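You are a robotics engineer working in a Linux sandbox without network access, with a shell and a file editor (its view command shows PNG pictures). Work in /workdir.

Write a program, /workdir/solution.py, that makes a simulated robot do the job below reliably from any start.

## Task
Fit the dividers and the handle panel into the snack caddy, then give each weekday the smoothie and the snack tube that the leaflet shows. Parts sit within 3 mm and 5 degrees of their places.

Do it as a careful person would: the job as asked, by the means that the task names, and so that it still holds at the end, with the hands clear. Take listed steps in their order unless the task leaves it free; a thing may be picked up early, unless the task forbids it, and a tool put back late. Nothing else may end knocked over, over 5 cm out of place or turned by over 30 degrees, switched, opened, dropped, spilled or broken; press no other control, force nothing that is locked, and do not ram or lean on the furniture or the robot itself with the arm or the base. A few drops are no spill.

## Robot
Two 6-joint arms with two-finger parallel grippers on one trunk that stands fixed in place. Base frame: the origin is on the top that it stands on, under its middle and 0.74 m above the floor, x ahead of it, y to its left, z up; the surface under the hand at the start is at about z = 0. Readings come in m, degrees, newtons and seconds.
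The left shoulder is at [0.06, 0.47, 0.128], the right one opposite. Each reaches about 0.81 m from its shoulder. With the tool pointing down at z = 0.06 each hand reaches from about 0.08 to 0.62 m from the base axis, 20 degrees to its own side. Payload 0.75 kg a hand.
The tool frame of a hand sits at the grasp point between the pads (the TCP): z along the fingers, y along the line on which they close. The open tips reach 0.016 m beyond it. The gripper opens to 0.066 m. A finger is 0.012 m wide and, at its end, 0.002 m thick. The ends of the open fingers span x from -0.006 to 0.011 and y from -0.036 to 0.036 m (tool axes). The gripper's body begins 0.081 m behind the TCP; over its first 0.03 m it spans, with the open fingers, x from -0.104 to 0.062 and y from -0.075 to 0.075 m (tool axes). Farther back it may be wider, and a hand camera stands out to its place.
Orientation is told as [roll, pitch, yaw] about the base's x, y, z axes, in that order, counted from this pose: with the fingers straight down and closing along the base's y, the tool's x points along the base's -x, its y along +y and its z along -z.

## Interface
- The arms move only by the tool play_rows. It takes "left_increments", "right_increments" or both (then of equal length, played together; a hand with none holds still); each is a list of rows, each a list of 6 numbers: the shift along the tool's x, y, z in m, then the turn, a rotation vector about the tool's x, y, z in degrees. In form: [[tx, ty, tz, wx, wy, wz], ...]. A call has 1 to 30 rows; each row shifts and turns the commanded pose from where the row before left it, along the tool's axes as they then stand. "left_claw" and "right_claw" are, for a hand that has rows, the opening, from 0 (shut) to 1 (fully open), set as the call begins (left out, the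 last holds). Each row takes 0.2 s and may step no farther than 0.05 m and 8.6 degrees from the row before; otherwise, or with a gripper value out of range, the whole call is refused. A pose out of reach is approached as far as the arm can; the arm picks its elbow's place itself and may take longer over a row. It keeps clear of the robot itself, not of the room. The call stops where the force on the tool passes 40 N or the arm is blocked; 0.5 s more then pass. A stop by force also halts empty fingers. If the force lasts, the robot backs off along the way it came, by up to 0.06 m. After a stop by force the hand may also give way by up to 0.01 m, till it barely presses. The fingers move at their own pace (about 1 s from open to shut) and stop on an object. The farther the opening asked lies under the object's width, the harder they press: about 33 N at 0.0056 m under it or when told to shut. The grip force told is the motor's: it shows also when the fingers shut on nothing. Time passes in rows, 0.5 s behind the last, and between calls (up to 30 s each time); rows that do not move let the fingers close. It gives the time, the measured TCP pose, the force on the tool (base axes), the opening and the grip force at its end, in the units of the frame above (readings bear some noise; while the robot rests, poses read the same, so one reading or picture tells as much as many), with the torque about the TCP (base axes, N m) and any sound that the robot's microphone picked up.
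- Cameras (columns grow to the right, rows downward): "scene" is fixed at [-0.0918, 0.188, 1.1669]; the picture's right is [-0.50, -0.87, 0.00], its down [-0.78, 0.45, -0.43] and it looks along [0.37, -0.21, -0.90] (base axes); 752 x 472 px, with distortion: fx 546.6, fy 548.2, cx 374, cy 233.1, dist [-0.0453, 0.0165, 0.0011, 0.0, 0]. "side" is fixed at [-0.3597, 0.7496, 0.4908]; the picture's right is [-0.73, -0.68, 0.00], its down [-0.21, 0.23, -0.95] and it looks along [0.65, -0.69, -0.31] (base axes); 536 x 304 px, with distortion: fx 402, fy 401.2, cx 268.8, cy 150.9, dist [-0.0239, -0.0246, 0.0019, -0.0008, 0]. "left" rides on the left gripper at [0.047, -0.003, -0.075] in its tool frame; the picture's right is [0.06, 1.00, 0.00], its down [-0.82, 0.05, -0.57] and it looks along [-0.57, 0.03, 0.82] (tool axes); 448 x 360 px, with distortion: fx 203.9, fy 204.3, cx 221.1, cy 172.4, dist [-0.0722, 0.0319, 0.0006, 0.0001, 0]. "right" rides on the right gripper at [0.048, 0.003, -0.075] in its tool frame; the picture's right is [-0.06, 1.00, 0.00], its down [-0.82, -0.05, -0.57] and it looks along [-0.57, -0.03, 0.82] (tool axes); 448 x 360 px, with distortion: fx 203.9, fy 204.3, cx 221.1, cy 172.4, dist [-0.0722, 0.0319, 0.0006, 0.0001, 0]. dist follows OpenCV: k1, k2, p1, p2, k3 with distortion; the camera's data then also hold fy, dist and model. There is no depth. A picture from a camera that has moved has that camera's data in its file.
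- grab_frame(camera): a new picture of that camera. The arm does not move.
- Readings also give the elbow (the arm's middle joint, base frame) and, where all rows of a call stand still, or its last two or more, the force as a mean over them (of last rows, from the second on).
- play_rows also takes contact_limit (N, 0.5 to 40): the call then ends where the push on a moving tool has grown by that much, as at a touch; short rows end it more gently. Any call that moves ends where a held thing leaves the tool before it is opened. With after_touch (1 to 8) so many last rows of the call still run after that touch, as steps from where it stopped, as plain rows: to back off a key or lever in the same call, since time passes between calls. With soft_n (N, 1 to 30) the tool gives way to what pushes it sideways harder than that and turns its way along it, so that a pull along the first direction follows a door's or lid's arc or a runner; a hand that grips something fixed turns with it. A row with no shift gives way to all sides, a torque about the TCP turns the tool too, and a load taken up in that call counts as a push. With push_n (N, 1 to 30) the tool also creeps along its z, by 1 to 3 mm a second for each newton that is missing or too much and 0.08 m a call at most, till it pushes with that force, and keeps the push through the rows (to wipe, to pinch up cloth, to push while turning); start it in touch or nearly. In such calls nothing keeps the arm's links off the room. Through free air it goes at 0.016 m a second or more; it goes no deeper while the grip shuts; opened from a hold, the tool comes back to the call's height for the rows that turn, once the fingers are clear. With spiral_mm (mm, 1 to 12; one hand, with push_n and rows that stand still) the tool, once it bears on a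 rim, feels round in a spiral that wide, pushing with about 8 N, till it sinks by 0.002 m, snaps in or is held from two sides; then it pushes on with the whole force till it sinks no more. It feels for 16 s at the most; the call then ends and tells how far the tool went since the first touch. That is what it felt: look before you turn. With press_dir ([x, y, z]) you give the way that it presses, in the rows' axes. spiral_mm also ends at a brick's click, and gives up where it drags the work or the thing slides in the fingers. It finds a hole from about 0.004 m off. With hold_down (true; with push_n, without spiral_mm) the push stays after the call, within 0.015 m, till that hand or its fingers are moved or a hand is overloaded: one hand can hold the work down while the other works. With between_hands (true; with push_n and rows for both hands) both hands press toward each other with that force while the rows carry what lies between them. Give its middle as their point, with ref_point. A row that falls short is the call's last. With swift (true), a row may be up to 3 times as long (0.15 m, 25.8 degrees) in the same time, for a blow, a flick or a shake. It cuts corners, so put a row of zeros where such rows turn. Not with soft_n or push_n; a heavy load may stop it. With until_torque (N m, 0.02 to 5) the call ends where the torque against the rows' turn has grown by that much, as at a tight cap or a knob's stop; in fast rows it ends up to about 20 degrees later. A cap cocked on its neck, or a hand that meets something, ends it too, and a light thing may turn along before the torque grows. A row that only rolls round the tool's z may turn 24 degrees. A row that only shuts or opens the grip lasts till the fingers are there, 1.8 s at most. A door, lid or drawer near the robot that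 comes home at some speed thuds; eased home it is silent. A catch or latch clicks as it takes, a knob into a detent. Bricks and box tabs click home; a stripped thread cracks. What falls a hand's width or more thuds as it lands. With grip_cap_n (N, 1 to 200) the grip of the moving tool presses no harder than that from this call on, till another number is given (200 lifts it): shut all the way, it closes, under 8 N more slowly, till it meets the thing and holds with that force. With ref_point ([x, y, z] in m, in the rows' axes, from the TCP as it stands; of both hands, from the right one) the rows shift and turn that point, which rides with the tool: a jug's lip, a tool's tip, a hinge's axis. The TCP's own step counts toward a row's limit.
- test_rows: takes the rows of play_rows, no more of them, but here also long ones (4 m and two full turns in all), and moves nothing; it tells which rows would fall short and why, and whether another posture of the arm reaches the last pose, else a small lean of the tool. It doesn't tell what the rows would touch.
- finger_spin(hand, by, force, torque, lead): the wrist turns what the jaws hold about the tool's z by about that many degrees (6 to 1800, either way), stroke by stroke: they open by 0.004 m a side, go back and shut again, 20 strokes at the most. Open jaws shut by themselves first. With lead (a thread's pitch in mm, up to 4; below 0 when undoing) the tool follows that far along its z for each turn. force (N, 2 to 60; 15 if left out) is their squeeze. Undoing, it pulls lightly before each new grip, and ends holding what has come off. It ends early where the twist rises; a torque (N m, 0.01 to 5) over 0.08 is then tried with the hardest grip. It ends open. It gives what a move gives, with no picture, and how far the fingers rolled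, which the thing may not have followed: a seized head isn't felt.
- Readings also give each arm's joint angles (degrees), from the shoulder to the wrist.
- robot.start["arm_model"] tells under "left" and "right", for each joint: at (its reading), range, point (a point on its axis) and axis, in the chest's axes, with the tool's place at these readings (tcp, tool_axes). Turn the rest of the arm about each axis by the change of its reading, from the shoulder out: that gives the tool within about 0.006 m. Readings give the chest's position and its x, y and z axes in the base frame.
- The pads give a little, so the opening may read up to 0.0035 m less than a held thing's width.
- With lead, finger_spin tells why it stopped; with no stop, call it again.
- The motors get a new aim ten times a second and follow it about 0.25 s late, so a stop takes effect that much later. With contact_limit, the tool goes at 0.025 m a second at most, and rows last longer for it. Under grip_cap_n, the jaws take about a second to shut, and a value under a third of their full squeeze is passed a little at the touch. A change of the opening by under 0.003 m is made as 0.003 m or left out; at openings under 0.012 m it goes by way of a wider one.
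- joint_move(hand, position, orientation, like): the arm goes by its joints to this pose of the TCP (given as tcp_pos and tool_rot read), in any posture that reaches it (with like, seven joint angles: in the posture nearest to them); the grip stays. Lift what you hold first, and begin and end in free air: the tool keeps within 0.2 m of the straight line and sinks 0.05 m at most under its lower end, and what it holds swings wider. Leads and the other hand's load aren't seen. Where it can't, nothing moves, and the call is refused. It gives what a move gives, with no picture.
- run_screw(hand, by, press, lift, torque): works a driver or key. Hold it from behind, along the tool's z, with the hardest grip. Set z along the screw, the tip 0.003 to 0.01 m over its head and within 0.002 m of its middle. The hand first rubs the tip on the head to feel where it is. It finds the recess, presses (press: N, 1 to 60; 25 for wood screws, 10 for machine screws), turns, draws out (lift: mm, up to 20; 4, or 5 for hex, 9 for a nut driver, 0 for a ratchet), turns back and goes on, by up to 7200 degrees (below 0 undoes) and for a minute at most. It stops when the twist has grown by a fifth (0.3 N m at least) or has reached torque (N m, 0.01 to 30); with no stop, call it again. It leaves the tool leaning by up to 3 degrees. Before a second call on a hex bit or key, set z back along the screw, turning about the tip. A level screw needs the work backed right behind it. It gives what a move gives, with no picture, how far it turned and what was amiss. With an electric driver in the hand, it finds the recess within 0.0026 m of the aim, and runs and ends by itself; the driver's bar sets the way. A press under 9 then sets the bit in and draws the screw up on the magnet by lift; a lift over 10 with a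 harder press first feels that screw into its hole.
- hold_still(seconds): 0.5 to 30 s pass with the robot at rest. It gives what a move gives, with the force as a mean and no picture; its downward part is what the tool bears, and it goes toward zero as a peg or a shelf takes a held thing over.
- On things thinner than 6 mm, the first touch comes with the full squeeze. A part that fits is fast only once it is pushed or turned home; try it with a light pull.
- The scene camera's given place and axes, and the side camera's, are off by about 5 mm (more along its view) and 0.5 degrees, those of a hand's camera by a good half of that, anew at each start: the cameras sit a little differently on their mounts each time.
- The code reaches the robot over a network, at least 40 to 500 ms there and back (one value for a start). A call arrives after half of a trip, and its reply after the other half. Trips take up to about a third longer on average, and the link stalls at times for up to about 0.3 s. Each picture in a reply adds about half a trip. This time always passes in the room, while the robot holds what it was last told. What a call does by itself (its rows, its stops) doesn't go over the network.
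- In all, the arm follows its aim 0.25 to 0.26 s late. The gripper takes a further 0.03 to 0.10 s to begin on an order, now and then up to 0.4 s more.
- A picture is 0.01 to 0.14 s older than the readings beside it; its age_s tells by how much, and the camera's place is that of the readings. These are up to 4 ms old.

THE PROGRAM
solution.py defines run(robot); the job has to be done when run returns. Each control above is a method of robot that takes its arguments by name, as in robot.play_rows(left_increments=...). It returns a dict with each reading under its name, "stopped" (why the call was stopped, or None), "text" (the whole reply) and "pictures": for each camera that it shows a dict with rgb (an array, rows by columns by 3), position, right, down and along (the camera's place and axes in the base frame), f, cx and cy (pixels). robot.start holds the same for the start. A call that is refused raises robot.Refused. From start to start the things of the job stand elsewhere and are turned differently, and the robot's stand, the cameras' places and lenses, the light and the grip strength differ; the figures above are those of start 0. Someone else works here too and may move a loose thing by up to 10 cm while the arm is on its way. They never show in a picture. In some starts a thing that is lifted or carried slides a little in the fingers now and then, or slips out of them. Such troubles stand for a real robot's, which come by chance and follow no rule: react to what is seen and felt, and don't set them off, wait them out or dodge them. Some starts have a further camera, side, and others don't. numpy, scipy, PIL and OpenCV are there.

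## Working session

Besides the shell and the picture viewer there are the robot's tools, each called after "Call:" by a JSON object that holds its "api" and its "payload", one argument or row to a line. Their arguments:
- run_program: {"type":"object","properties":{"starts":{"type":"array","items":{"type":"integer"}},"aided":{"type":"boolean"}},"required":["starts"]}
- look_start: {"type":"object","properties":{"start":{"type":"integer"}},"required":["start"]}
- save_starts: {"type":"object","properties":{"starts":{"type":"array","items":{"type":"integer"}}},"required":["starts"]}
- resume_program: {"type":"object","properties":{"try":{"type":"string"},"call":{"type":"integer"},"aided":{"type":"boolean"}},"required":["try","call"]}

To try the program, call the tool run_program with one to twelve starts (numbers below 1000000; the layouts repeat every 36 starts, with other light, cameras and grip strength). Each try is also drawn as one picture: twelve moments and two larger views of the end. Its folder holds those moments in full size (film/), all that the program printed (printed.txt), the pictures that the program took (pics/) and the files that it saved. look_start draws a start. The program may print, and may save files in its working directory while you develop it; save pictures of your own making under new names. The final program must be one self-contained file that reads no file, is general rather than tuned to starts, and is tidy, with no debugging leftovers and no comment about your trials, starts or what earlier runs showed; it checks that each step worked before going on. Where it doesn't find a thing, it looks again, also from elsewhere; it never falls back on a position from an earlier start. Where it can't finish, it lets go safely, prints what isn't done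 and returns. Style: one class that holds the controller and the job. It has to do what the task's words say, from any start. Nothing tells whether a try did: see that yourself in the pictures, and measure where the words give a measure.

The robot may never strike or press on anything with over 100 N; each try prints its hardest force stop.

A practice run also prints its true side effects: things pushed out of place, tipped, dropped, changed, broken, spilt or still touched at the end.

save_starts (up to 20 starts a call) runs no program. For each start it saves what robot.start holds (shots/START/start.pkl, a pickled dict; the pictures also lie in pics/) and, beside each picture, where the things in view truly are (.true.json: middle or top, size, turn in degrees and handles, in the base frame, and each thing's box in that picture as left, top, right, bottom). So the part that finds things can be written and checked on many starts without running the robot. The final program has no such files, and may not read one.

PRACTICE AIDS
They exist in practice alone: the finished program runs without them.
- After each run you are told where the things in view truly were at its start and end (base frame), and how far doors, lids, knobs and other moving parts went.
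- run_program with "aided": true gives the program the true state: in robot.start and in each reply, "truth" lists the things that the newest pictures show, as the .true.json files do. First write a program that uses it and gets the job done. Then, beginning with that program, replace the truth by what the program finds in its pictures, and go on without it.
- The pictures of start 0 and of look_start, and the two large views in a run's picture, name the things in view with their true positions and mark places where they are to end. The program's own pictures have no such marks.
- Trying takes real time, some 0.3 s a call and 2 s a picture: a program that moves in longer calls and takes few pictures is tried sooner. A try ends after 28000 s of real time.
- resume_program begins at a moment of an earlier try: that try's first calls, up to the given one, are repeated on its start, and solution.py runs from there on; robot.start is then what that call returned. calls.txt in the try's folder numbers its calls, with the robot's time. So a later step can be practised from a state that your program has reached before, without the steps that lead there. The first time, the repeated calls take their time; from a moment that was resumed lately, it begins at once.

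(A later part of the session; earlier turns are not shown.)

```bash
cd /workdir && cat src/50_robot.py
```

```text
# ---------------------------------------------------------------- the estimate
# One Kalman filter holds how the joints' readings and the cameras' mounts err, where the fixtures stand, and how
# the one thing in focus lies off its noted pose. "slack" is the part of a joint's error that changes as it moves.

HANDS, OTHER = ("left", "right"), {"left": "right", "right": "left"}
FIXTURES = {"table": slab_shape(*TABLE, 0.0), "leaflet": leaflet_shape(), "rack": rack_shape(), "caddy": caddy_shape(),
            "board": slab_shape(*BOARD, BOARD_TOP)}
FOOTPRINTS = {"leaflet": (SHEET[:2], (0, 0.3)), "rack": RACK, "caddy": ((-LENGTH, LENGTH), (-WIDTH, WIDTH))}
SLACK = np.array([0.12, 0.15, 0.15, 0.45, 0.45, 0.5])
ARM_SPREADS = {"": (0.8, 0.8, 0.8, 1.7, 1.7, 2.7), " slack": SLACK, " mount": (0.002, 0.002, 0.004, 0.25, 0.25, 0.25)}
SPREADS = {hand + part: spread for hand in HANDS for part, spread in ARM_SPREADS.items()}
SPREADS.update({name: (0.05, 0.05, 5) for name in FIXTURES}, table=(0.05, 0.05, 0.3),
               scene=(0.006, 0.006, 0.01, 0.6, 0.6, 0.6), focus=(0.001, 0.001, 0.001, 1, 1, 1))
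SCALE = np.concatenate(list(SPREADS.values()))
SLOT = dict(zip(SPREADS, np.split(np.arange(len(SCALE)), np.cumsum([len(s) for s in SPREADS.values()]))))
MODEL_ERROR = np.array([0.0002, 0.0002, 0.0003, 0.12, 0.12, 0.08])
GOOD_SCORE, SURE_SCORE, EMPTY, GENTLE = 0.45, 0.58, 0.0012, 14
STRICTNESS = ((1, 0.003), (4, 0.003), (4, -0.002), (4, -0.007), (4, -0.012))


class CaddyJob:
    """Controls both arms and does the job with them."""

    def __init__(self, robot):
        self.robot, self.reading = robot, robot.start
        self.x, self.cov = np.zeros(len(SCALE)), np.diag(SCALE ** 2)
        self.arms = {}
        for hand in HANDS:
            chain = make_chain(robot.start["arm_model"][hand], np.array(robot.start["chest position"]))
            self.arms[hand] = Record(chain=chain, q=solve(chain, self.read_pose(hand)), command=self.read_pose(hand), adrift=True,
                                     mount=inv(self.read_pose(hand)) @ make_camera(robot.start["pictures"][hand]).T,
                                     lead=np.zeros((6, 2)), lead_cov=np.tile(np.diag([0.04, 0.015]), (6, 1, 1)))
        self.scene = make_camera(robot.start["pictures"]["scene"]).T
        self.parts = [Record(name="divider" if index < 4 else "handle panel", size=DIVIDER if index < 4 else PANEL,
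                             shape=divider_shape() if index < 4 else panel_shape(), on="rack", T=place)
                      for index, place in enumerate(RACK_PLACES)]
        self.items, self.found, self.white, self.focus, self.home = [], set(), {}, None, np.zeros(3)

    # ------------------------------------------------------------ where things are

    def read_pose(self, hand):
        turn = Rotation.from_euler("xyz", self.reading[hand + "_tool_rot"], degrees=True)
        return pose(self.reading[hand + "_tcp_pos"], turn.as_matrix() @ DOWN)

    def opening(self, hand):
        return max(self.reading[hand + "_opening"], 0.0)

    def joints(self, hand, x=None):
        x = self.x if x is None else x
        return self.arms[hand].q + x[SLOT[hand]] + x[SLOT[hand + " slack"]]

    def frame(self, name, x=None):
        """The pose of a tool ("left"), a camera ("left camera"), a fixture or the base."""
        x = self.x if x is None else x
        owner, _, camera = name.partition(" ")
        if owner in HANDS:
            T = forward(self.arms[owner].chain, self.joints(owner, x))
            return T @ self.arms[owner].mount @ twist(x[SLOT[owner + " mount"]]) if camera else T
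        if owner == "scene":
            return self.scene @ twist(x[SLOT["scene"]])
        return np.eye(4) if owner == "base" else flat_pose(*x[SLOT[owner]])

    def place(self, thing, x=None):
        """A thing's pose T is noted in the frame that it is on."""
        x = self.x if x is None else x
        T = self.frame(thing.on, x) @ thing.T
        return T @ twist(x[SLOT["focus"]]) if thing is self.focus else T

    def attend(self, thing, spread, on=None, T=None):
        """Makes a thing the one in focus, with that spread; it may go with another frame from now on."""
        if self.focus:
            self.focus.T = self.focus.T @ twist(self.x[SLOT["focus"]])
        self.doubt("focus", spread, np.zeros(6))
        self.focus, on = thing, on or thing.on
        thing.T, thing.on = inv(self.frame(on)) @ self.place(thing) if T is None else T, on

    def held(self, hand):
        return next((thing for thing in self.parts + self.items if thing.on == hand), None)

    def doubt(self, name, spread, value=None):
        """Widens a part of the estimate; with a value, it starts afresh from that."""
        slot = SLOT[name]
        if value is not None:
            self.x[slot], self.cov[slot], self.cov[:, slot] = value, 0, 0
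        self.cov[slot, slot] += np.square(spread)

    def loosen(self, spread):
        """The held thing in focus may have slid and turned by that spread about the middle of the pads."""
        T, slot = inv(PADS) @ self.focus.T, SLOT["focus"]
        J = jacobian(lambda v: untwist(inv(T) @ twist(v) @ T), np.zeros(6), spread)
        self.cov[np.ix_(slot, slot)] += J @ J.T

    def things(self, *but):
        """The parts and the items whose places are known."""
        return [thing for thing in self.parts + self.items
                if thing.on in (*self.found, *HANDS, "base") and not any(thing is other for other in but)]

    def outside(self, name, xs, ys, points):
        """How far the points lie outside a rectangle that is given in a fixture's axes; below zero, inside."""
        local = apply(inv(self.frame(name)), np.c_[points[:, :2], np.zeros(len(points))])[:, :2]
        return (abs(local - (np.mean(xs), np.mean(ys))) - (np.ptp(xs) / 2, np.ptp(ys) / 2)).max(1)

    def free_room(self, points, but=None):
        """How far places on the table are from its edge, the robot, the leaflet, the rack and the caddy."""
        rooms = [np.linalg.norm(points[:, :2] - arm.chain.shoulder[:2], axis=1) - FOOT for arm in self.arms.values()]
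        rooms += [self.outside(name, *FOOTPRINTS[name], points) for name in FOOTPRINTS if name in self.found - {but}]
        return np.min([*rooms, np.linalg.norm(points[:, :2], axis=1) - MAST, -self.outside("table", *TABLE, points)], axis=0)

    def room_for(self, name, points):
        """Above zero where a fixture may be; the board is under the snacks."""
        if name != "board":
            return self.free_room(points, name)
        middle = np.median([item.T[:2, 3] for item in self.items if item.on == "base"], axis=0)
        return np.minimum(self.free_room(points) - 0.01, 0.27 - np.linalg.norm(points[:, :2] - middle, axis=1))

    def ground(self, points):
        """The height on which an item would rest at each place; nan where there can be none."""
        return np.where(self.free_room(points) > 0.008, BOARD_TOP * (self.outside("board", *BOARD, points) < 0), np.nan)

    def obstacles(self, *but):
        """All that a gripper must keep off: points on the things and on the robot, and the walls."""
        clouds = [apply(self.place(thing), edge_points(thing.shape)) for thing in self.things(*but) if thing.on not in HANDS]
        sheet = [(x, -0.006, z) for x in np.linspace(*SHEET[:2], 29) for z in np.linspace(*SHEET[2:], 21)]
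        for name, points in (("caddy", edge_points(caddy_shape())), ("leaflet", apply(SHEET_POSE, sheet))):
            if name in self.found and name not in but:
                clouds.append(apply(self.frame(name), points))
        for z in np.arange(0, 0.45, 0.02):
            clouds.append(ring(MAST if z < 0.03 else 0.03, z))
            clouds += [ring(FOOT if z < 0.03 else 0.06, z, 24) + arm.chain.shoulder * (1, 1, 0) for arm in self.arms.values()]
        x, y, _ = self.x[SLOT["table"]]
        return Record(points=np.vstack(clouds), far_wall=x + TABLE[0][1] - 0.006, right_wall=y + TABLE[1][0] + 0.006)

    # ------------------------------------------------------------ looking

    def snap(self, name):
        """A new picture, with the robot and what it holds as its cover."""
        camera = make_camera(self.robot.grab_frame(camera=name)["pictures"][name])
        camera.name, camera.T = name + " camera", self.frame(name + " camera")
        return camera

    def cover(self, camera, *but):
        """What may hide something in a picture, in the camera's axes."""
        shape, back = new_shape(), inv(self.frame(camera.name))
        for hand, arm in self.arms.items():
            if camera.name.startswith(hand):
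                add_shape(shape, gripper_shape(round(self.opening(hand) * 1000), False, 0.0015), back @ self.frame(hand))
            else:
                add_shape(shape, arm_shape(arm.chain, self.joints(hand), self.opening(hand)), back)
        for thing in self.things(*but):
            add_shape(shape, thing.shape, back @ self.place(thing), edges=False)
        for name in self.found & {"caddy", "leaflet"} - set(filter(lambda other: isinstance(other, str), but)):
            add_shape(shape, FIXTURES[name], back @ self.frame(name), edges=False)
        return shape

    def observe(self, camera, shape, where, cover=None, needed=GOOD_SCORE):
        """Fits a shape, which the estimate x puts at where(x), to a picture; a good and credible fit corrects the estimate."""
        def seen(x):
            return inv(self.frame(camera.name, x)) @ where(x)

        expected = seen(self.x)
        H = jacobian(lambda x: untwist(inv(expected) @ seen(x)), self.x, SCALE) / SCALE
        prior = H @ self.cov @ H.T
        wide = 2 * prior + np.diag((2 * MODEL_ERROR) ** 2)
        shrink = np.minimum(1, np.repeat([0.018, 5.0], 3) / np.sqrt(np.diag(wide)))
        root = np.linalg.cholesky(wide * np.outer(shrink, shrink))
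        fit = search([make_sight(camera, shape, lambda z: expected @ twist(root @ z), cover)], np.ones(6))
        if fit.score < needed or fit.support < 12:
            return None
        vague = np.linalg.inv(np.linalg.inv(fit.cov) - 0.999 * np.eye(6))
        noise = 3 * root @ vague @ root.T + np.diag(MODEL_ERROR ** 2)
        news = root @ vague @ np.linalg.solve(fit.cov, fit.x)
        if news @ np.linalg.solve(prior + noise, news) > 25:
            return None
        gain = self.cov @ H.T @ np.linalg.inv(prior + noise)
        self.x = self.x + gain @ news
        keep = np.eye(len(SCALE)) - gain @ H
        self.cov = keep @ self.cov @ keep.T + gain @ noise @ gain.T
        camera.T = self.frame(camera.name)
        return fit

    def assembly(self, name, camera):
        """A fixture's shape with the parts that stand in it, and what may hide them."""
        shape, own = add_shape(new_shape(), FIXTURES[name], np.eye(4)), [part for part in self.parts if part.on == name]
        for part in own:
            add_shape(shape, part.shape, part.T)
        return shape, self.cover(camera, name, *own)

    def look_at(self, name, camera):
        shape, cover = self.assembly(name, camera)
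        return self.observe(camera, shape, lambda x: self.frame(name, x), cover)

    def find(self, name, camera):
        """Searches the whole picture for a fixture."""
        shape, cover = self.assembly(name, camera)
        spread, turns = (0.005, 0.005, 2.0), 180 if name in ("caddy", "board") else 360
        if name == "table":
            places, spread = [(0.33, 0.0, 0.0)], (0.05, 0.05, 0.6)
        elif name == "leaflet":
            places, spread = leaflet_places(camera, cover, self.frame("table")[0, 3] + TABLE[0][1]), (0.008, 0.025, 2.0)
        else:
            level = {"rack": BOARD_TOP + DIVIDER.height, "caddy": RIM, "board": BOARD_TOP}[name]
            places = likely_places(camera, shape, level, cover, lambda points: self.room_for(name, points), turns)
        former = self.x[SLOT[name]]
        fits = [fit_place(camera, shape, (x, y, former[2] + wrap(yaw - former[2], turns)), spread, cover) for x, y, yaw in places]
        if name in self.found:
            fits.append(fit_place(camera, shape, former, spread, cover))
            fits[-1].merit *= 1.15
        fit = max(fits, key=lambda fit: fit.merit, default=None)
        if not fit or fit.score < GOOD_SCORE or fit.support < 25:
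            return False
        place = fit.place * (1, 1, name != "table")
        self.doubt(name, SPREADS[name], place)
        if name == "caddy" and (name not in self.found or shifted(former, place) > 0.02):
            self.home = self.home + place - former
        self.found.add(name)
        self.arms["right"].chain.wall = self.x[SLOT["table"]][1] + TABLE[1][0]
        if self.look_at(name, camera):
            return True
        # A clear sighting that is not credible shows that the camera's own place is known less well than thought.
        owner = camera.name.split()[0]
        if fit.score > SURE_SCORE:
            self.doubt(owner, SPREADS[owner])
        return bool(self.look_at(name, camera))

    def look_at_focus(self, camera, needed=GOOD_SCORE):
        thing, shape = self.focus, self.focus.shape
        if thing.size in (SMOOTHIE, TUBE):
            shape = round_shape(thing.size, apply(inv(self.place(thing)), camera.T[:3, 3]))
        return self.observe(camera, shape, lambda x: self.place(thing, x), self.cover(camera, thing), needed)

    def survey(self, camera):
        """Looks for the loose items in a picture and notes their poses; gives those that it has seen."""
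        shares, eye, offers, taken = colour_shares(camera.channels - self.white[camera.name]), camera.T[:3, 3], [], []
        for kind in KINDS:
            loose = [item for item in self.items if item.name == kind and item.on in ("base", None)]
            if not loose:
                continue
            size, cover = loose[0].size, self.cover(camera, *loose)
            for share, T in item_guesses(camera, shares, kind, size, self.ground, cover, 2 + 2 * len(loose)):
                fit = fit_item(camera, size, T, cover)
                worth, ray = min(share, 0.7) + fit.score * min(1, fit.support / 15), apply(fit.T, (0, 0, size.height / 2)) - eye
                offers += [Record(item=item, worth=worth - self.surprise(item, fit.T), T=fit.T, ray=ray) for item in loose]
        for offer in sorted(offers, key=lambda offer: -offer.worth):
            if offer.worth > 0.75 and not any(clash(offer, other) for other in taken):
                self.attend(offer.item, np.zeros(6), "base", offer.T)
                taken.append(offer)
        return [offer.item for offer in taken]

    def surprise(self, item, T):
        """What speaks against finding an item in the pose T: that it was elsewhere, or that it was missed there."""
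        missed, way = sum(apart(T, other) < 0.03 for other in item.missed), apart(T, item.T)
        return 0.15 * missed + (min(3 * way, 0.22) + 0.4 * (way > 0.16) if item.on else 0.15)

    def lookouts(self, hand, target, azimuths, elevation, distance):
        """Takes a hand's camera to places from which it sees the target clear of the fingers, and gives its pictures."""
        arm, obstacles = self.arms[hand], self.obstacles()
        for azimuth in azimuths:
            view = rot("z", azimuth) @ rot("y", elevation)[:, 0]
            T = tool_pose(np.subtract(target, distance * view), azimuth, 75 - elevation) @ pose(-arm.mount[:3, 3])
            if reach(arm.chain, T) is not None and gripper_gap(T, FULL_OPENING, obstacles) > 0.02:
                self.travel(hand, T, FULL_OPENING)
                yield self.snap(hand)

    def hand_views(self, hand):
        """A hand's pictures of its side of the table."""
        shoulder = self.arms[hand].chain.shoulder
        for azimuth in np.sign(-shoulder[1]) * np.array([35, 70, 0]):
            yield from self.lookouts(hand, shoulder * (1, 1, 0) + 0.38 * rot("z", azimuth)[:, 0], [azimuth], 68, 0.35)

    def caddy_views(self, hand, elevation):
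        """A hand's pictures of the caddy, first from before one of its long walls."""
        x, y, yaw = self.x[SLOT["caddy"]]
        ahead = bearing((x, y) - self.arms[hand].chain.shoulder[:2])
        azimuths = sorted(ahead + np.arange(-75, 76, 15), key=lambda a: abs(wrap(a - yaw - 90, 180)) + 0.5 * abs(a - ahead))
        return self.lookouts(hand, (x, y, 0.03), azimuths[:6], elevation, 0.28)

    def views(self):
        """Pictures of the table from ever more places."""
        for hand in HANDS:
            self.park(hand)
        yield self.snap("scene")
        for hand in ("right", "left"):
            for camera in () if self.held(hand) else self.hand_views(hand):
                yield self.snap("scene")
                yield camera
            self.park(hand)

    def seek(self, name):
        if not any(self.find(name, camera) for camera in self.views()):
            raise RuntimeError(f"the {name} is nowhere to be seen")

    def check(self, name, *cameras):
        """Takes a closer look at a fixture, which may have been nudged or moved."""
        self.doubt(name, (0.001, 0.001, 0.5))
        fits, before = [self.look_at(name, camera) for camera in cameras], self.x[SLOT[name]]
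        if not any(fit and fit.score > SURE_SCORE for fit in fits):
            if not any(self.find(name, camera) for camera in cameras) or shifted(before, self.x[SLOT[name]]) > 0.012:
                raise RuntimeError(f"the {name} is not where it was")

    # ------------------------------------------------------------ moving

    def take(self, reading):
        """Takes over a new reading; a joint that has moved has a new slack."""
        self.reading = reading
        for hand, arm in self.arms.items():
            told = np.delete(reading[hand + "_joint angles"], 2) * arm.chain.signs
            q = solve(arm.chain, self.read_pose(hand), told)
            q = told if q is None or abs(q - told).max() > 3 else q
            keep, slot = np.exp(-abs(q - arm.q) / [10, 10, 10, 3, 3, 3]), SLOT[hand + " slack"]
            self.x[slot] *= keep
            self.cov[slot] *= keep[:, None]
            self.cov[:, slot] *= keep
            self.doubt(hand + " slack", SLACK * np.sqrt(1 - keep ** 2))
            arm.lead_cov += np.diag([0.015, 0.002]) * min(1.0, 0.03 + abs(q - arm.q)[:3].max() / 30)
            arm.q = q

    def anchor(self, hand):
        """A move by the joints to where the tool is, after which the commanded pose is known exactly."""
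        arm, T = self.arms[hand], self.read_pose(hand)
        turn, q = Rotation.from_matrix(T[:3, :3] @ DOWN).as_euler("xyz", degrees=True), solve(arm.chain, T)
        like = np.insert((arm.q if q is None else q) * arm.chain.signs, 2, 0.0)
        with suppress(self.robot.Refused):
            self.take(self.robot.joint_move(hand=hand, position=T[:3, 3].tolist(), orientation=turn.tolist(), like=like.tolist()))
            arm.command, arm.adrift = T, False

    def follow(self, hand, way, opening=None, free=True, **options):
        """Plays a way of true joint angles, leading each joint by its sag and friction.
        In free air, the lead is corrected by how the joints have followed."""
        arm = self.arms[hand]
        error, q, sense, rows = self.joints(hand) - arm.q, arm.q, np.zeros(6), []
        for goal in way:
            moves = abs(goal - error - q) > 0.04
            sense, q = np.where(moves, np.sign(goal - error - q), sense), np.where(moves, goal - error, q)
            sag, band = give(arm.chain, q)
            for aim in between(arm.command, forward(arm.chain, q - sag + arm.lead[:, 0] + sense * (band + arm.lead[:, 1])),
                               0.048, 8.3):
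                rows.append(untwist(inv(arm.command) @ aim).tolist())
                arm.command = aim
        rows.append([0.0] * 6)
        if opening is not None:
            options[hand + "_claw"] = float(np.clip(opening / FULL_OPENING, 0, 1))
        for first in range(0, len(rows), 30):
            self.take(self.robot.play_rows(**{hand + "_increments": rows[first:first + 30]}, **options))
            if self.reading["stopped"]:
                arm.command, arm.adrift = self.read_pose(hand), True
                raise RuntimeError(f"the {hand} arm has stopped: {self.reading['stopped']}")
        if self.held(hand) and self.opening(hand) < EMPTY:
            raise RuntimeError(f"the {self.held(hand).name} has slipped out")
        miss = q - arm.q
        if free and abs(miss).max() > 2:
            arm.adrift = True
        elif free:
            H = np.c_[np.ones(6), sense]
            spread = np.einsum("jab,jb->ja", arm.lead_cov, H)
            gain = spread * (abs(sense) / ((spread * H).sum(1) + 0.012))[:, None]
            arm.lead += gain * miss[:, None]
            arm.lead_cov -= gain[:, :, None] * spread[:, None, :]

    def move(self, hand, T, step=0.015, **options):
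        """Straight to the tool pose T."""
        way = straight_way(self.arms[hand].chain, self.joints(hand), T, step)
        self.follow(hand, way[1:] or way, **options)
        if self.arms[hand].adrift:
            raise RuntimeError(f"the {hand} arm does not get to its goal")

    def settle(self, hand, T, tolerance=0.0009, tries=3):
        """Goes on correcting till the tool is at T; its height matters less."""
        for _ in range(tries):
            now = self.frame(hand)
            shift, turn = (now - T)[:3, 3] * [1, 1, 0.35], untwist(inv(T) @ now)[3:]
            if max(np.linalg.norm(shift), np.linalg.norm(turn) * 0.0014) < tolerance:
                break
            self.move(hand, T)

    def grip(self, hand, opening, force=200):
        """Moves the fingers alone; gives the opening at which they come to rest."""
        self.take(self.robot.play_rows(**{hand + "_increments": [[0.0] * 6], hand + "_claw": min(opening / FULL_OPENING, 1.0)},
                                       grip_cap_n=force))
        return self.opening(hand)

    def grasp(self, hand, grip, width, force=200):
        """Shuts the fingers on the thing in focus, in whose axes the tool has the pose grip, and lifts it a little."""
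        thing = self.focus
        if not -0.005 < self.grip(hand, 0, force) - width < 0.002 or self.opening(hand) < EMPTY:
            raise RuntimeError(f"the fingers have missed the {thing.name}")
        thing.taken = Record(width=self.opening(hand), force=force, on=thing.on, T=thing.T)
        askew = untwist(inv(self.frame(hand) @ inv(grip)) @ self.place(thing))
        self.attend(thing, np.zeros(6), hand, inv(grip) @ twist(askew * (1, 0, 1, 0, 1, 0)))
        self.loosen((0.0015, 0.0002, 0.0015, 0.3, 1.5, 0.3))
        self.move(hand, raised(self.frame(hand), 0.03), 0.008, free=False)

    def over(self, hand, T, height):
        """The tool pose that puts the held thing that high over the pose T."""
        return raised(T, height) @ inv(self.place(self.held(hand))) @ self.frame(hand)

    def set_down(self, hand, on, T, opening):
        """Lets go of the held thing in the pose T, which is given in the frame on."""
        thing, goal = self.held(hand), self.frame(on) @ T
        if self.focus is not thing:
            self.attend(thing, np.zeros(6))
        self.travel(hand, self.over(hand, goal, 0.03))
        self.loosen((0.002, 0.0001, 0.002, 0.1, 4, 0.1))
        self.look_at_focus(self.snap(hand))
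        self.settle(hand, self.over(hand, goal, 0.02), 0.002)
        self.move(hand, self.over(hand, goal, -0.001), 0.004, free=False)
        self.release(hand, on, T, opening)

    def release(self, hand, on, T, opening):
        """Opens the fingers, notes where that leaves the held thing, and rises clear of it."""
        self.attend(self.held(hand), np.zeros(6), on, T)
        self.grip(hand, opening, self.focus.taken.force)
        self.move(hand, raised(self.frame(hand), 0.05), 0.01, free=False)

    def put_back(self, hand):
        taken = self.held(hand).taken
        self.set_down(hand, taken.on, taken.T, taken.width + 0.012)

    def trace(self, hand, poses, **options):
        """Through tool poses that lie close together, in touch with something."""
        way = [self.joints(hand)]
        for T in poses:
            q = solve(self.arms[hand].chain, T, way[-1])
            way.append(way[-1] if q is None else q)
        self.follow(hand, way[1:], free=False, **options)

    def travel(self, hand, T, opening=None):
        """Up, over everything on the table and down to the tool pose T."""
        arm, obstacles = self.arms[hand], self.obstacles()
        height = 0.27 if self.held(hand) else 0.19
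        if joint_room(arm.chain, solve(arm.chain, T)) < -3:
            raise RuntimeError(f"a place is out of the {hand} arm's reach")
        down = way_aloft(arm.chain, solve(arm.chain, T), height)[::-1]
        for _ in range(3):
            up = way_aloft(arm.chain, self.joints(hand), height)
            if arm.adrift:
                if len(up) > 1:
                    self.follow(hand, up, free=False)
                self.anchor(hand)
                up = [self.joints(hand)]
            swing = swung_way(arm.chain, [up[-1], down[0]], height)
            gaps = [gripper_gap(forward(arm.chain, q), FULL_OPENING, obstacles) for q in (up[-1], *swing)]
            if min(gaps) < min(0.012, gaps[0], gaps[-1]):
                middle = solve(arm.chain, self.park_pose(hand))[:5]
                swing = swung_way(arm.chain, [up[-1], np.r_[middle, up[-1][5]], np.r_[middle, down[0][5]], down[0]], height)
            self.follow(hand, up[1:] + swing + ([] if arm.adrift else down[1:]), opening, free=not arm.adrift)
            if not arm.adrift:
                return
        raise RuntimeError(f"the {hand} arm does not get to its goal")

    def park_pose(self, hand):
        shoulder = self.arms[hand].chain.shoulder
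        return tool_pose((shoulder[0] + 0.24, shoulder[1], 0.3), 0, 10)

    def park(self, hand):
        way = untwist(inv(self.park_pose(hand)) @ self.frame(hand))
        if self.arms[hand].adrift or abs(way[:3]).max() > 0.02 or abs(way[3:]).max() > 10:
            self.travel(hand, self.park_pose(hand))
```

```bash
cd /workdir && cat src/60_parts.py src/80_job.py; cat t31.py; cat t41.py
```

```text
    # ------------------------------------------------------------ moving the caddy

    def bring_caddy(self, suits):
        """Slides the caddy, if need be, to the place nearest to its own that suits(place, with a margin or not)."""
        shifts = np.array([(x, y, yaw) for x in np.arange(-10, 6) * 0.015 for y in np.arange(-4, 11) * 0.015
                           for yaw in np.arange(-9, 10) * 10.0])
        for _ in range(3):
            places = self.home + shifts[np.argsort(shifted(0, shifts))]
            if suits(self.x[SLOT["caddy"]], False):
                return
            points = np.vstack([self.obstacles("caddy", *self.contents()).points] + [
                apply(self.frame(name), edge_points(FIXTURES[name])) for name in self.found & {"rack", "board"}])
            points = points[points[:, 2] < RIM]
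            if not any(self.way_is_free(place, points) and suits(place, True) and self.slide_caddy(place) for place in places):
                break
        raise RuntimeError("the caddy cannot be brought to a suitable place")

    def contents(self):
        return [thing for thing in self.things() if thing.on == "caddy"]

    def way_is_free(self, goal, points):
        gaps = [(abs(apply(inv(flat_pose(*place)), points)[:, :2]) - (LENGTH, WIDTH)).max(1).min()
                for place in np.linspace(self.x[SLOT["caddy"]], goal, 7)]
        return min(gaps[1:]) > min(gaps[0] - 0.002, 0.008)

    def slide_caddy(self, goal):
        """Pinches a wall and slides the caddy to the goal (x, y, yaw); False if no hand can."""
        stations = [flat_pose(*place) for place in np.linspace(self.x[SLOT["caddy"]], goal, 7)]
        inside, outside = self.obstacles("caddy"), self.obstacles("caddy", *self.contents())
        for grip in wall_grips():
            for hand, arm in self.arms.items():
                way = [reach(arm.chain, T @ grip, 5) for T in (raised(stations[0], 0.05), *stations)]
                if (not self.held(hand) and all(q is not None for q in way) and abs(np.diff(way, axis=0)).max() < 60
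                        and gripper_gap(stations[0] @ grip, 0.028, inside) > 0.003
                        and all(gripper_gap(T @ grip, 0.028, outside) > 0.005 for T in stations)):
                    self.drag(hand, grip, goal)
                    return True
        return False

    def drag(self, hand, grip, goal):
        self.park(OTHER[hand])
        for camera in islice(self.caddy_views(hand, 55), 1):
            self.check("caddy", camera)
        self.travel(hand, raised(self.frame("caddy") @ grip, 0.05), 0.028)
        self.check("caddy", self.snap(hand))
        self.settle(hand, raised(self.frame("caddy") @ grip, 0.035), 0.0015)
        self.move(hand, self.frame("caddy") @ grip)
        if self.grip(hand, 0) < WALL - 0.002:
            raise RuntimeError("the fingers have missed the caddy's wall")
        start = self.x[SLOT["caddy"]]
        count = int(np.linalg.norm((goal - start) / (0.008, 0.008, 3))) + 2
        try:
            self.trace(hand, [flat_pose(*place) @ grip for place in np.linspace(start, goal, count)[1:]])
        finally:
            T = self.frame(hand) @ inv(grip)
            self.doubt("caddy", (0.005, 0.005, 4), (*T[:2, 3], goal[2] + wrap(bearing(T[:, 0]) - goal[2])))
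        self.grip(hand, 0.028)
        self.move(hand, raised(self.frame(hand), 0.05))
        self.check("caddy", self.snap(hand))
        self.park(hand)

    # ------------------------------------------------------------ dividers and panel

    def assemble(self):
        for part in self.parts:
            if part.on == "caddy":
                continue
            if not part.on:
                raise RuntimeError(f"a {part.name} is lost")
            self.bring_caddy(self.suits_assembly)
            seat = self.free_seats(part)[0]
            grip, seat = self.seat_plan(part, seat, self.frame("caddy"), 3)
            if part.on != "left":
                self.pick_plate(part, grip)
            self.post_observer(self.frame("caddy") @ seat)
            self.seat_plate(part, seat)

    def free_seats(self, part):
        """The seats that are left for a part, those far from the right hand's camera first."""
        taken = [other.T[0, 3] for other in self.contents()]
        seats = SEATS[4:] if part.size is PANEL else [seat for seat in SEATS[:4] if all(abs(seat[0, 3] - x) > 0.01 for x in taken)]
        return sorted(seats, key=lambda seat: -np.linalg.norm((self.frame("caddy") @ seat)[:3, 3] - self.arms["right"].chain.shoulder))

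    def seat_plan(self, part, seat, caddy, room):
        """The best grip, and the seat turned to suit it, with which the left arm reaches a seat; or None."""
        plans = []
        for grip in [part.grip] if part.on == "left" else plate_grips(part.size):
            for turned in (seat, seat @ flat_pose(0, 0, 180)):
                ends = [solve(self.arms["left"].chain, raised(caddy @ turned @ grip, height)) for height in (0, RIM + 0.01)]
                least = min(joint_room(self.arms["left"].chain, q) for q in ends)
                if least > room:
                    plans.append((min(least, 25) - 0.5 * (180 - tilt(grip)), grip, turned))
        return max(plans, key=lambda plan: plan[0])[1:] if plans else None

    def suits_assembly(self, place, margin):
        """Whether the left arm reaches all seats that are left, and has room there."""
        caddy, tools = flat_pose(*place), []
        for part in [part for part in self.parts if part.on != "caddy"][:1] + self.parts[4:]:
            for seat in self.free_seats(part):
                plan = self.seat_plan(part, seat, caddy, 14 if margin else 4)
                if not plan:
                    return False
                tools.append(caddy @ plan[1] @ plan[0])
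        obstacles = self.obstacles("caddy", *self.parts)
        return all(gripper_gap(T, 0.02, obstacles) > (0.008 if margin else 0.002) for T in tools)

    def post_observer(self, seat):
        """Puts the right hand's camera where it sees the face of a plate in that seat."""
        target, normal = seat[:3, 3] + (0, 0, 0.06), bearing(seat[:, 1])
        ahead = bearing(target - self.arms["right"].chain.shoulder)
        azimuths = sorted(ahead + np.arange(-60, 61, 10), key=lambda a: abs(abs(wrap(a - normal, 180)) - 35) + 0.3 * abs(a - ahead))
        for elevation, distance in ((38, 0.3), (50, 0.3)):
            for camera in self.lookouts("right", target, azimuths, elevation, distance):
                return self.check("caddy", camera)
        raise RuntimeError("there is no room to watch the caddy")

    def pick_plate(self, part, grip):
        chain, obstacles = self.arms["left"].chain, self.obstacles(part)
        turns = [T for T in (self.place(part), self.place(part) @ flat_pose(0, 0, 180)) if reach(chain, T @ grip) is not None]
        if not turns:
            raise RuntimeError(f"a {part.name} is out of reach")
        best = max(turns, key=lambda T: gripper_gap(T @ grip, 0.025, obstacles))
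        self.attend(part, np.zeros(6), T=inv(self.frame(part.on)) @ best)
        self.travel("left", raised(self.place(part) @ grip, 0.05), 0.025)
        self.check("rack", self.snap("left"))
        self.settle("left", raised(self.place(part) @ grip, 0.03), 0.002)
        self.check("rack", self.snap("left"))
        self.move("left", self.place(part) @ grip)
        self.settle("left", self.place(part) @ grip, 0.0012)
        part.grip = grip
        self.grasp("left", grip, part.size.thickness)

    def watch(self, hands, turn=3.0):
        """Looks at the caddy and at the held thing, which may have turned by about so much; gives whether that was seen."""
        self.loosen((0.002, 0.0001, 0.002, 0.1, turn, 0.1))
        cameras = [self.snap(hand) for hand in hands]
        self.check("caddy", *cameras)
        return any([self.look_at_focus(camera) for camera in cameras])

    def heights(self, part, seat):
        """How high the two lower corners of a plate are over its seat."""
        corners = [(side * part.size.length, 0, 0) for side in (-1, 1)]
        return apply(inv(self.frame("caddy") @ seat) @ self.place(part), corners)[:, 2]

    def lower_plate(self, part, seat, start, end, rounds, sway):
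        """Lowers the held plate over its seat while it circles and twists a little, so that it does not bind."""
        poses = []
        for share in np.linspace(0, 1, 8 * rounds + 1)[1:]:
            angle, size = 2 * np.pi * rounds * share, sway * min(1, 4 * (1 - share))
            wobble = flat_pose(size * np.cos(angle), size * np.sin(angle), np.degrees(size * np.sin(1.5 * angle) / part.size.length))
            poses.append(self.over("left", self.frame("caddy") @ seat @ wobble, start + share * (end - start)))
        self.trace("left", poses)

    def seat_plate(self, part, seat):
        if self.focus is not part:
            self.attend(part, np.zeros(6))
        self.travel("left", self.over("left", self.frame("caddy") @ seat, DEPTH + 0.014))
        for sway in (0.001, 0.0018, 0.0024, 0.003, 0.0024):
            for height in (0.005, 0.004):
                self.watch(("right", "left"))
                self.settle("left", self.over("left", self.frame("caddy") @ seat, DEPTH + height))
            self.lower_plate(part, seat, DEPTH + 0.001, DEPTH - 0.009, 2, sway)
            if self.watch(["right"]) and self.heights(part, seat).max() < DEPTH - 0.0045:
                break
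            self.move("left", raised(self.frame("left"), 0.014), free=False)
        else:
            raise RuntimeError(f"a {part.name} does not enter its grooves")
        self.move("left", self.over("left", self.frame("caddy") @ seat, -0.002), 0.004, free=False)
        for _ in range(3):
            self.watch(("right", "left"))
            if self.heights(part, seat).max() < 0.0025:
                break
            self.lower_plate(part, seat, self.heights(part, seat).mean(), -0.004, 2, 0.0012)
        else:
            raise RuntimeError(f"a {part.name} does not go down in its grooves")
        self.release("left", "caddy", seat, 0.03)
        self.confirm(part, ("right", "left"), (0.0005, 0.0005, 0.002, 0.2, 1.5, 0.2), 0.003)

    def confirm(self, thing, hands, spread, tolerance):
        """Makes sure that a thing that has been let go sits where it belongs in the caddy."""
        T = thing.T
        for cameras in chained([[self.snap(hand) for hand in hands]], zip(islice(self.caddy_views(hands[0], 62), 3))):
            self.check("caddy", *cameras)
            self.attend(thing, spread)
            seen = any([self.look_at_focus(camera, 0.5) for camera in cameras])
            height = self.place(thing)[2, 3] - T[2, 3]
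            self.attend(thing, np.zeros(6), T=T)
            if seen and height < tolerance:
                return
        thing.on = None
        raise RuntimeError(f"a {thing.name} does not sit in its place")

    # ------------------------------------------------------------ the job

    def get_ready(self):
        """Learns where the fixtures stand, how the cameras sit and how they see colours."""
        self.find("table", self.snap("scene"))
        for name in ("table", "leaflet", "rack", "caddy"):
            self.seek(name)
        for name in ("scene", *HANDS):
            camera = self.snap(name)
            self.white[camera.name] = table_colour(camera, self.cover(camera)) - np.float32(WOOD[0])
            if name in HANDS and not any(self.observe(view, finger_edges(self.opening(name)), lambda x: self.frame(name, x), needed=0.7)
                                         for view in chained([camera], self.hand_views(name))):
                raise RuntimeError(f"the {name} camera does not see its fingers")

    def read_leaflet(self):
        """Reads from the leaflet's picture from above what belongs into each cell, till two views agree."""
        target = apply(self.frame("leaflet"), plan_points(np.zeros(1), np.zeros(1)))[0]
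        ahead, readings = bearing(self.frame("leaflet")[:, 1]), []
        for elevation in (58, 68):
            for camera in self.lookouts("right", target, ahead + np.array([15, 0, 30, -15, 45]), elevation, 0.23):
                kinds = self.look_at("leaflet", camera) and self.read_plan(camera)
                if kinds in readings:
                    sizes = [SMOOTHIE if "smoothie" in kind else TUBE for kind in kinds]
                    self.items = [Record(name=kind, size=size, shape=round_shape(size), cell=cell, on=None, T=np.eye(4),
                                         missed=[], failed=[], moved=False) for kind, size, cell in zip(kinds, sizes, CELLS)]
                    return
                readings += [kinds] if kinds else []
        raise RuntimeError("the leaflet cannot be read")

    def read_plan(self, camera):
        """The kinds that a picture of the leaflet shows for the cells; None unless each day has a smoothie and a tube."""
        spots = np.array(CELLS)[:, None] + np.vstack([ring(0.004, 0, 6), ring(0.008, 0, 12)])[:, :2]
        colours = pick(camera.channels, project(camera, apply(self.frame("leaflet"), plan_points(spots[..., 0], spots[..., 1]))))
        shares = colour_shares(colours - self.white[camera.name])[..., :len(KINDS)].mean(1)
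        kinds = [list(KINDS)[index] for index in shares.argmax(1)]
        mixed = all(("smoothie" in back) != ("smoothie" in front) for back, front in zip(kinds[:5], kinds[5:]))
        return kinds if mixed and shares.max(1).min() > 0.2 else None

    def find_snacks(self):
        if not any(self.survey(camera) for camera in self.views()):
            raise RuntimeError("no snack is to be seen")
        self.seek("board")
        self.look_around()

    def find_front(self):
        """Turns the caddy's axes so that the grey weekday strip is on their front."""
        for hand in ("right", "left"):
            for camera in self.caddy_views(hand, 45):
                self.doubt("caddy", (0.003, 0.003, 1))
                self.check("caddy", camera)
                side = np.sign(apply(inv(self.frame("caddy")), camera.T[:3, 3])[1])
                greyer = self.strip_contrast(camera, side)
                if greyer is not None and abs(greyer - 0.22) > 0.1:
                    if (greyer > 0.22) == (side > 0):
                        self.x[SLOT["caddy"][2]] += 180
                        self.home[2] += 180
                    return
            self.park(hand)
        raise RuntimeError("the caddy's weekday strip is not to be seen")

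    def strip_contrast(self, camera, side):
        """How much greyer a long wall is at the strip's height than above and below; None if too little of it shows."""
        points = apply(self.frame("caddy"), [[(x, side * (WIDTH + 0.002), z) for x in np.linspace(-0.115, 0.115, 47)]
                                             for z in (0.01, np.mean(STRIP), 0.048)])
        pixels = project(camera, points)
        covered = hidden(self.cover(camera, "caddy"), np.zeros(3), apply(inv(camera.T), points.reshape(-1, 3)))
        shown = (in_picture(camera, pixels) & ~covered.reshape(3, -1)).all(0)
        below, strip, above = pick(camera.channels, pixels)[:, shown, 1:].sum(2)
        tall = np.linalg.norm(pixels[0] - pixels[2], axis=1)[shown]
        return np.median((below + above) / 2 - strip) if shown.sum() > 15 and np.median(tall) > 8 else None

    def return_caddy(self):
        self.bring_caddy(lambda place, margin: np.linalg.norm(place[:2] - self.home[:2]) < (0.025 if margin else 0.035)
                         and abs(place[2] - self.home[2]) < (12 if margin else 20))

    def free_hands(self):
        """Feels whether each hand still has its load; an empty one opens."""
        for hand in HANDS:
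            thing = self.held(hand)
            if thing and self.grip(hand, 0, thing.taken.force) < 0.4 * thing.taken.width:
                thing.on = None
            if not self.held(hand):
                self.grip(hand, max(self.opening(hand) + 0.008, 0.02))

    def recover(self):
        """Takes the hands out of the way and looks again."""
        self.free_hands()
        self.seek("caddy")
        if any(part.on == "rack" for part in self.parts):
            self.seek("rack")

    def persist(self, step, tries):
        for attempt in range(tries):
            try:
                if attempt:
                    self.recover()
                return step()
            except (RuntimeError, self.robot.Refused):
                if attempt == tries - 1:
                    raise

    def run(self):
        try:
            for step, tries in ((self.get_ready, 2), (self.read_leaflet, 2), (self.find_snacks, 2), (self.find_front, 3),
                                (self.assemble, 6), (self.return_caddy, 3), (self.fill, 20)):
                self.persist(step, tries)
        except (RuntimeError, self.robot.Refused) as trouble:
            left_out = [thing.name for thing in self.parts + self.items if thing.on != "caddy"]
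            print(f"Not done, as {trouble}. Not in the caddy:", ", ".join(left_out + ["all snacks"] * (not self.items)))
        for hand in HANDS:
            with suppress(RuntimeError, self.robot.Refused):
                if self.held(hand):
                    self.put_back(hand)
            with suppress(RuntimeError, self.robot.Refused):
                self.park(hand)


def run(robot):
    CaddyJob(robot).run()
exec(open("dev.py").read())
run=sys.argv[1];ims=[]
for n in map(int,sys.argv[2:]):
    j,cam,tr=snapshot(run,n)
    j.look_at('caddy',cam)
    th=j.focus;shape=th.shape
    f=j.look_at_focus(cam)
    if th.size in (SMOOTHIE,TUBE): shape=round_shape(th.size,apply(inv(j.place(th)),cam.T[:3,3]))
    s=make_sight(cam,shape,lambda z: inv(j.frame(cam.name))@j.place(th),j.cover(cam,th))
    im=show([s],np.zeros(6),3.0);p=s.pixels.mean(0)*3 if len(s.pixels) else np.array(im.shape[1::-1])/2
    x,y=int(np.clip(p[0]-330,0,im.shape[1]-660)),int(np.clip(p[1]-240,0,im.shape[0]-480))
    ims.append(im[y:y+480,x:x+660]);print(n,f and (f.score,f.support))
while len(ims)%2: ims.append(ims[0]*0)
cv2.imwrite('v/a.png',np.vstack([np.hstack(ims[i:i+2]) for i in range(0,len(ims),2)]))
exec(open("dev.py").read())
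run=sys.argv[1];name=sys.argv[2]
for n in map(int,sys.argv[3:]):
    j,cam,tr=snapshot(run,n)
    if name=='focus':
        th=j.focus;shape=th.shape
        if th.size in (SMOOTHIE,TUBE): shape=round_shape(th.size,apply(inv(j.place(th)),cam.T[:3,3]))
        where=lambda x:j.place(th,x);cover=j.cover(cam,th)
    else:
        j.doubt(name,(0.001,0.001,0.5));shape,cover=j.assembly(name,cam);where=lambda x:j.frame(name,x)
    self=j;camera=cam
    seen=lambda x: inv(self.frame(camera.name,x))@where(x)
    expected = seen(self.x)
    H = jacobian(lambda x: untwist(inv(expected) @ seen(x)), self.x, SCALE) / SCALE
    prior = H @ self.cov @ H.T
    wide = 2 * prior + np.diag((2 * MODEL_ERROR) ** 2)
    shrink = np.minimum(1, np.repeat([0.018, 5.0], 3) / np.sqrt(np.diag(wide)))
    root = np.linalg.cholesky(wide * np.outer(shrink, shrink))
    s=make_sight(camera, shape, lambda z: expected @ twist(root @ z), cover)
    fit = search([s], np.ones(6))
    vague = np.linalg.inv(np.linalg.inv(fit.cov) - 0.999 * np.eye(6))
    noise = 3 * root @ vague @ root.T + np.diag(MODEL_ERROR ** 2)
    news = root @ vague @ np.linalg.solve(fit.cov, fit.x)
    u=np.array([1e3]*3+[1]*3)
    print(n,'score',fit.score,fit.support,'news',news*u,'prior',np.sqrt(np.diag(prior))*u,'noise',np.sqrt(np.diag(noise))*u,'chi2',news @ np.linalg.solve(prior + noise, news))
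    for k in SLOT:
        if k.startswith(cam.name[:4]) : print(k,j.x[SLOT[k]],np.sqrt(np.diag(j.cov))[SLOT[k]])
    cv2.imwrite('v/a.png',show([s],fit.x,2.0))
```

```bash
cd /workdir && python3 t31.py 021_start54 172 174 176 177 178 179; cat exp/dbg.py; cat exp/e3.py
```

```text
172 None
174 None
176 (np.float64(0.4892035915262829), 43.009149088352366)
177 (np.float64(0.4601856614472164), 36.12457442360649)
178 (np.float64(0.4717041280958403), 37.26462611957138)
179 None


import pickle, time, traceback, re
np.set_printoptions(precision=2,suppress=True,linewidth=200)
def _overlay(cam,sight,x,s=1.5):
    im=np.clip((cam.rgb[...,::-1]/255.)**0.75*255,0,255).astype(np.uint8)
    im=cv2.resize(im,None,fx=s,fy=s,interpolation=cv2.INTER_CUBIC)
    sample_edges(sight,x);o,st=colour_steps(cam,sight.pixels,sight.normals,sight.polarity,3)
    for p,m in zip(sight.pixels,(st*np.exp(-0.5*(o/0.9)**2)).max(1)):
        cv2.circle(im,tuple((((p+0.5)*s-0.5)*8).astype(int)),6,(0,255,0) if m>0.4 else (0,0,255),-1,cv2.LINE_AA,3)
    return im
def _mm(v): return (np.asarray(v)*1e3).round(1)
class Dbg(CaddyJob):
    n=0;truth=None;calls=0
    def log(self,*a): print('%5.0f'%self.reading['time_s'],*a,flush=True,file=open('log.txt','a'))
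    def state(self): return dict(state={k:v for k,v in self.__dict__.items() if k not in('robot','reading','truth')},reading={k:v for k,v in self.reading.items() if k not in('pictures',)})
    def snap(self,name):
        r=self.robot.grab_frame(camera=name);self.truth=r.get('truth')
        class R:
            def grab_frame(s,camera): return r
        robot,self.robot=self.robot,R()
        c=super().snap(name);self.robot=robot
        self.n+=1;c.n=self.n
        pic=dict(r['pictures'][name]);pic['rgb']=cv2.imencode('.png',pic['rgb'])[1]
        pickle.dump(dict(pic=pic,name=name,truth=self.truth,**self.state()),open('s%03d.pkl'%self.n,'wb'))
        return c
    def observe(self,camera,shape,where,cover=None,needed=GOOD_SCORE):
        before=inv(self.frame(camera.name))@where(self.x)
        global search
        real,got=search,[]
        def spy(*a,**k): got.append(real(*a,**k));return got[-1]
        search=spy
        try: fit=super().observe(camera,shape,where,cover,needed)
        finally: search=real
        after=inv(self.frame(camera.name))@where(self.x)
        d=untwist(inv(before)@after)
        self.log('    obs',camera.n,camera.name[:5],'e%d'%len(shape.edges),'%s %.2f/%d'%('' if fit else 'FAILED',got[0].score,got[0].support),_mm(d[:3]),d[3:].round(1))
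        return fit
    def follow(self,hand,way,*a,**k):
        T=forward(self.arms[hand].chain,way[-1]);e=self.joints(hand)-self.arms[hand].q
        try: super().follow(hand,way,*a,**k)
        finally:
            N=forward(self.arms[hand].chain,self.arms[hand].q+e)
            self.log('    go',hand,len(way),(T[:3,3]*1e3).round(0),'miss',_mm(N[:3,3]-T[:3,3]),untwist(inv(T)@N)[3:].round(1),'F',self.reading[hand+'_wrist_force'],'ADRIFT' if self.arms[hand].adrift else '','o%.1f'%(self.opening(hand)*1e3))
    def grip(self,hand,*a,**k):
        w=super().grip(hand,*a,**k);self.log('    grip',hand,np.round(a,4),'->',w,self.reading[hand+'_grip_force']);return w
    def find(self,name,camera):
        r=super().find(name,camera);self.log('  find',name,camera.n,r,_mm(self.x[SLOT[name]][:2]),self.x[SLOT[name]][2].round(1));return r
    def survey(self,camera):
        old=[(i.on,i.T) for i in self.items];r=super().survey(camera)
        self.log('  survey',camera.n,camera.name[:5],*['%s%s:%s'%(i.name[:3],'_' if tilt(i.T)>45 else '','%.0f'%(apart(i.T,T)*1e3) if on else 'new%s'%(i.T[:2,3]*1e3).round(0)) for i,(on,T) in zip(self.items,old) if any(i is o for o in r)],'unknown',[i.name[:3] for i in self.items if not i.on]);return r
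    def heights(self,part,seat):
        h=super().heights(part,seat);d=untwist(inv(self.frame('caddy')@seat)@self.place(part))
        self.log('  heights',_mm(h),'off',_mm(d[:2]),d[3:].round(1));return h
    def put_back(self,hand): self.log('PUTBACK');print('%.0f put back'%self.reading['time_s']);return super().put_back(hand)
    def watch(self,hands,*a):
        r=super().watch(hands,*a);t=self.focus
        if hasattr(t,'cell'):
            P=inv(self.cell_pose(t))@self.place(t);self.log('  foot',_mm(P[:3,3]),'tilt %.1f'%tilt(P))
        return r
    def confirm(self,*a):
        super().confirm(*a);self.log('  confirmed')
    def strip_contrast(self,*a):
        r=super().strip_contrast(*a);self.log('  strip',a[1],r);return r
    def read_plan(self,camera):
        r=super().read_plan(camera);self.log('  plan',r and [k[:3] for k in r]);return r
    def choose_move(self):
        item,m=super().choose_move()
        self.log('MOVE',*((item.name,m[0].hand,m[0].grip.lean,'gaps',_mm([m[0].gap,m[1].gap]),'cell' if m[2].cell else (_mm(m[2].T[:2,3]),round(tilt(m[2].T)))) if item else ('none',)));return item,m
    def drag(self,hand,grip,goal):
        self.log('DRAG',hand,_mm((goal-self.home)[:2]),(goal-self.home)[2]);super().drag(hand,grip,goal);self.log('  dragged, off',_mm((self.x[SLOT['caddy']]-goal)[:2]),(self.x[SLOT['caddy']]-goal)[2].round(1))
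    def pick_plate(self,part,grip): self.log('PICK',part.name,round(180-tilt(grip)));return super().pick_plate(part,grip)
    def seat_plate(self,part,seat): self.log('SEAT',_mm(seat[0,3]));return super().seat_plate(part,seat)
    def persist(self,step,tries):
        def logged():
            self.log('STEP',step.__name__,'cpu %.0f'%time.process_time());pickle.dump(self.state(),open('at_%s.pkl'%step.__name__,'wb'))
            try: return step()
            except Exception as e:
                self.log('TROUBLE',repr(e)[:200]);print('%.0f'%self.reading['time_s'],re.sub(r'the (\w+) arm has stopped: stopped in|; the commanded.*','',str(e))[:100]);raise
        return super().persist(logged,tries)

def verdict(tr):
    cad=[t for t in tr if 'caddy' in t['name']][0];C=inv(flat_pose(*cad['centre'][:2],cad['yaw']));bad=[];worst=0
    want={n:[] for n in KINDS}
    for x,a,b in zip((-.1,-.05,0,.05,.1),('strawberry','mango','blueberry','strawberry','mango'),('raisin','pistachio','apricot','cashew','almond')):
        want[a+' smoothie'].append((x,.026,.0565));want[b+' tube'].append((x,-.026,.0475))
    want['divider']=[(x,0,.031) for x in GROOVES];want['handle panel']=[(0,0,.069)];n=0
    for t in tr:
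        if t['name'] in want:
            n+=1;p=apply(C,t['centre']);d=min((p-w for w in want[t['name']]),key=np.linalg.norm)
            if np.linalg.norm(d)>(0.003 if t['name'] in('divider','handle panel') else 0.008) or t['tilt']>5: bad.append('%s %d/%d'%(t['name'][:3],np.linalg.norm(d)*1e3,t['tilt']))
            else: worst=max(worst,np.linalg.norm(d))
    return ('OK' if not bad and n==15 else 'BAD %d '%n+'; '.join(bad))+' worst %.1f'%(worst*1e3)
def run(robot):
    j=Dbg(robot)
    try: j.run()
    except Exception: j.log(traceback.format_exc());print(traceback.format_exc()[-600:])
    j.snap('scene');v=verdict(j.truth) if j.truth else ''
    j.log('END cpu %.0f'%time.process_time(),v);print(v)
```

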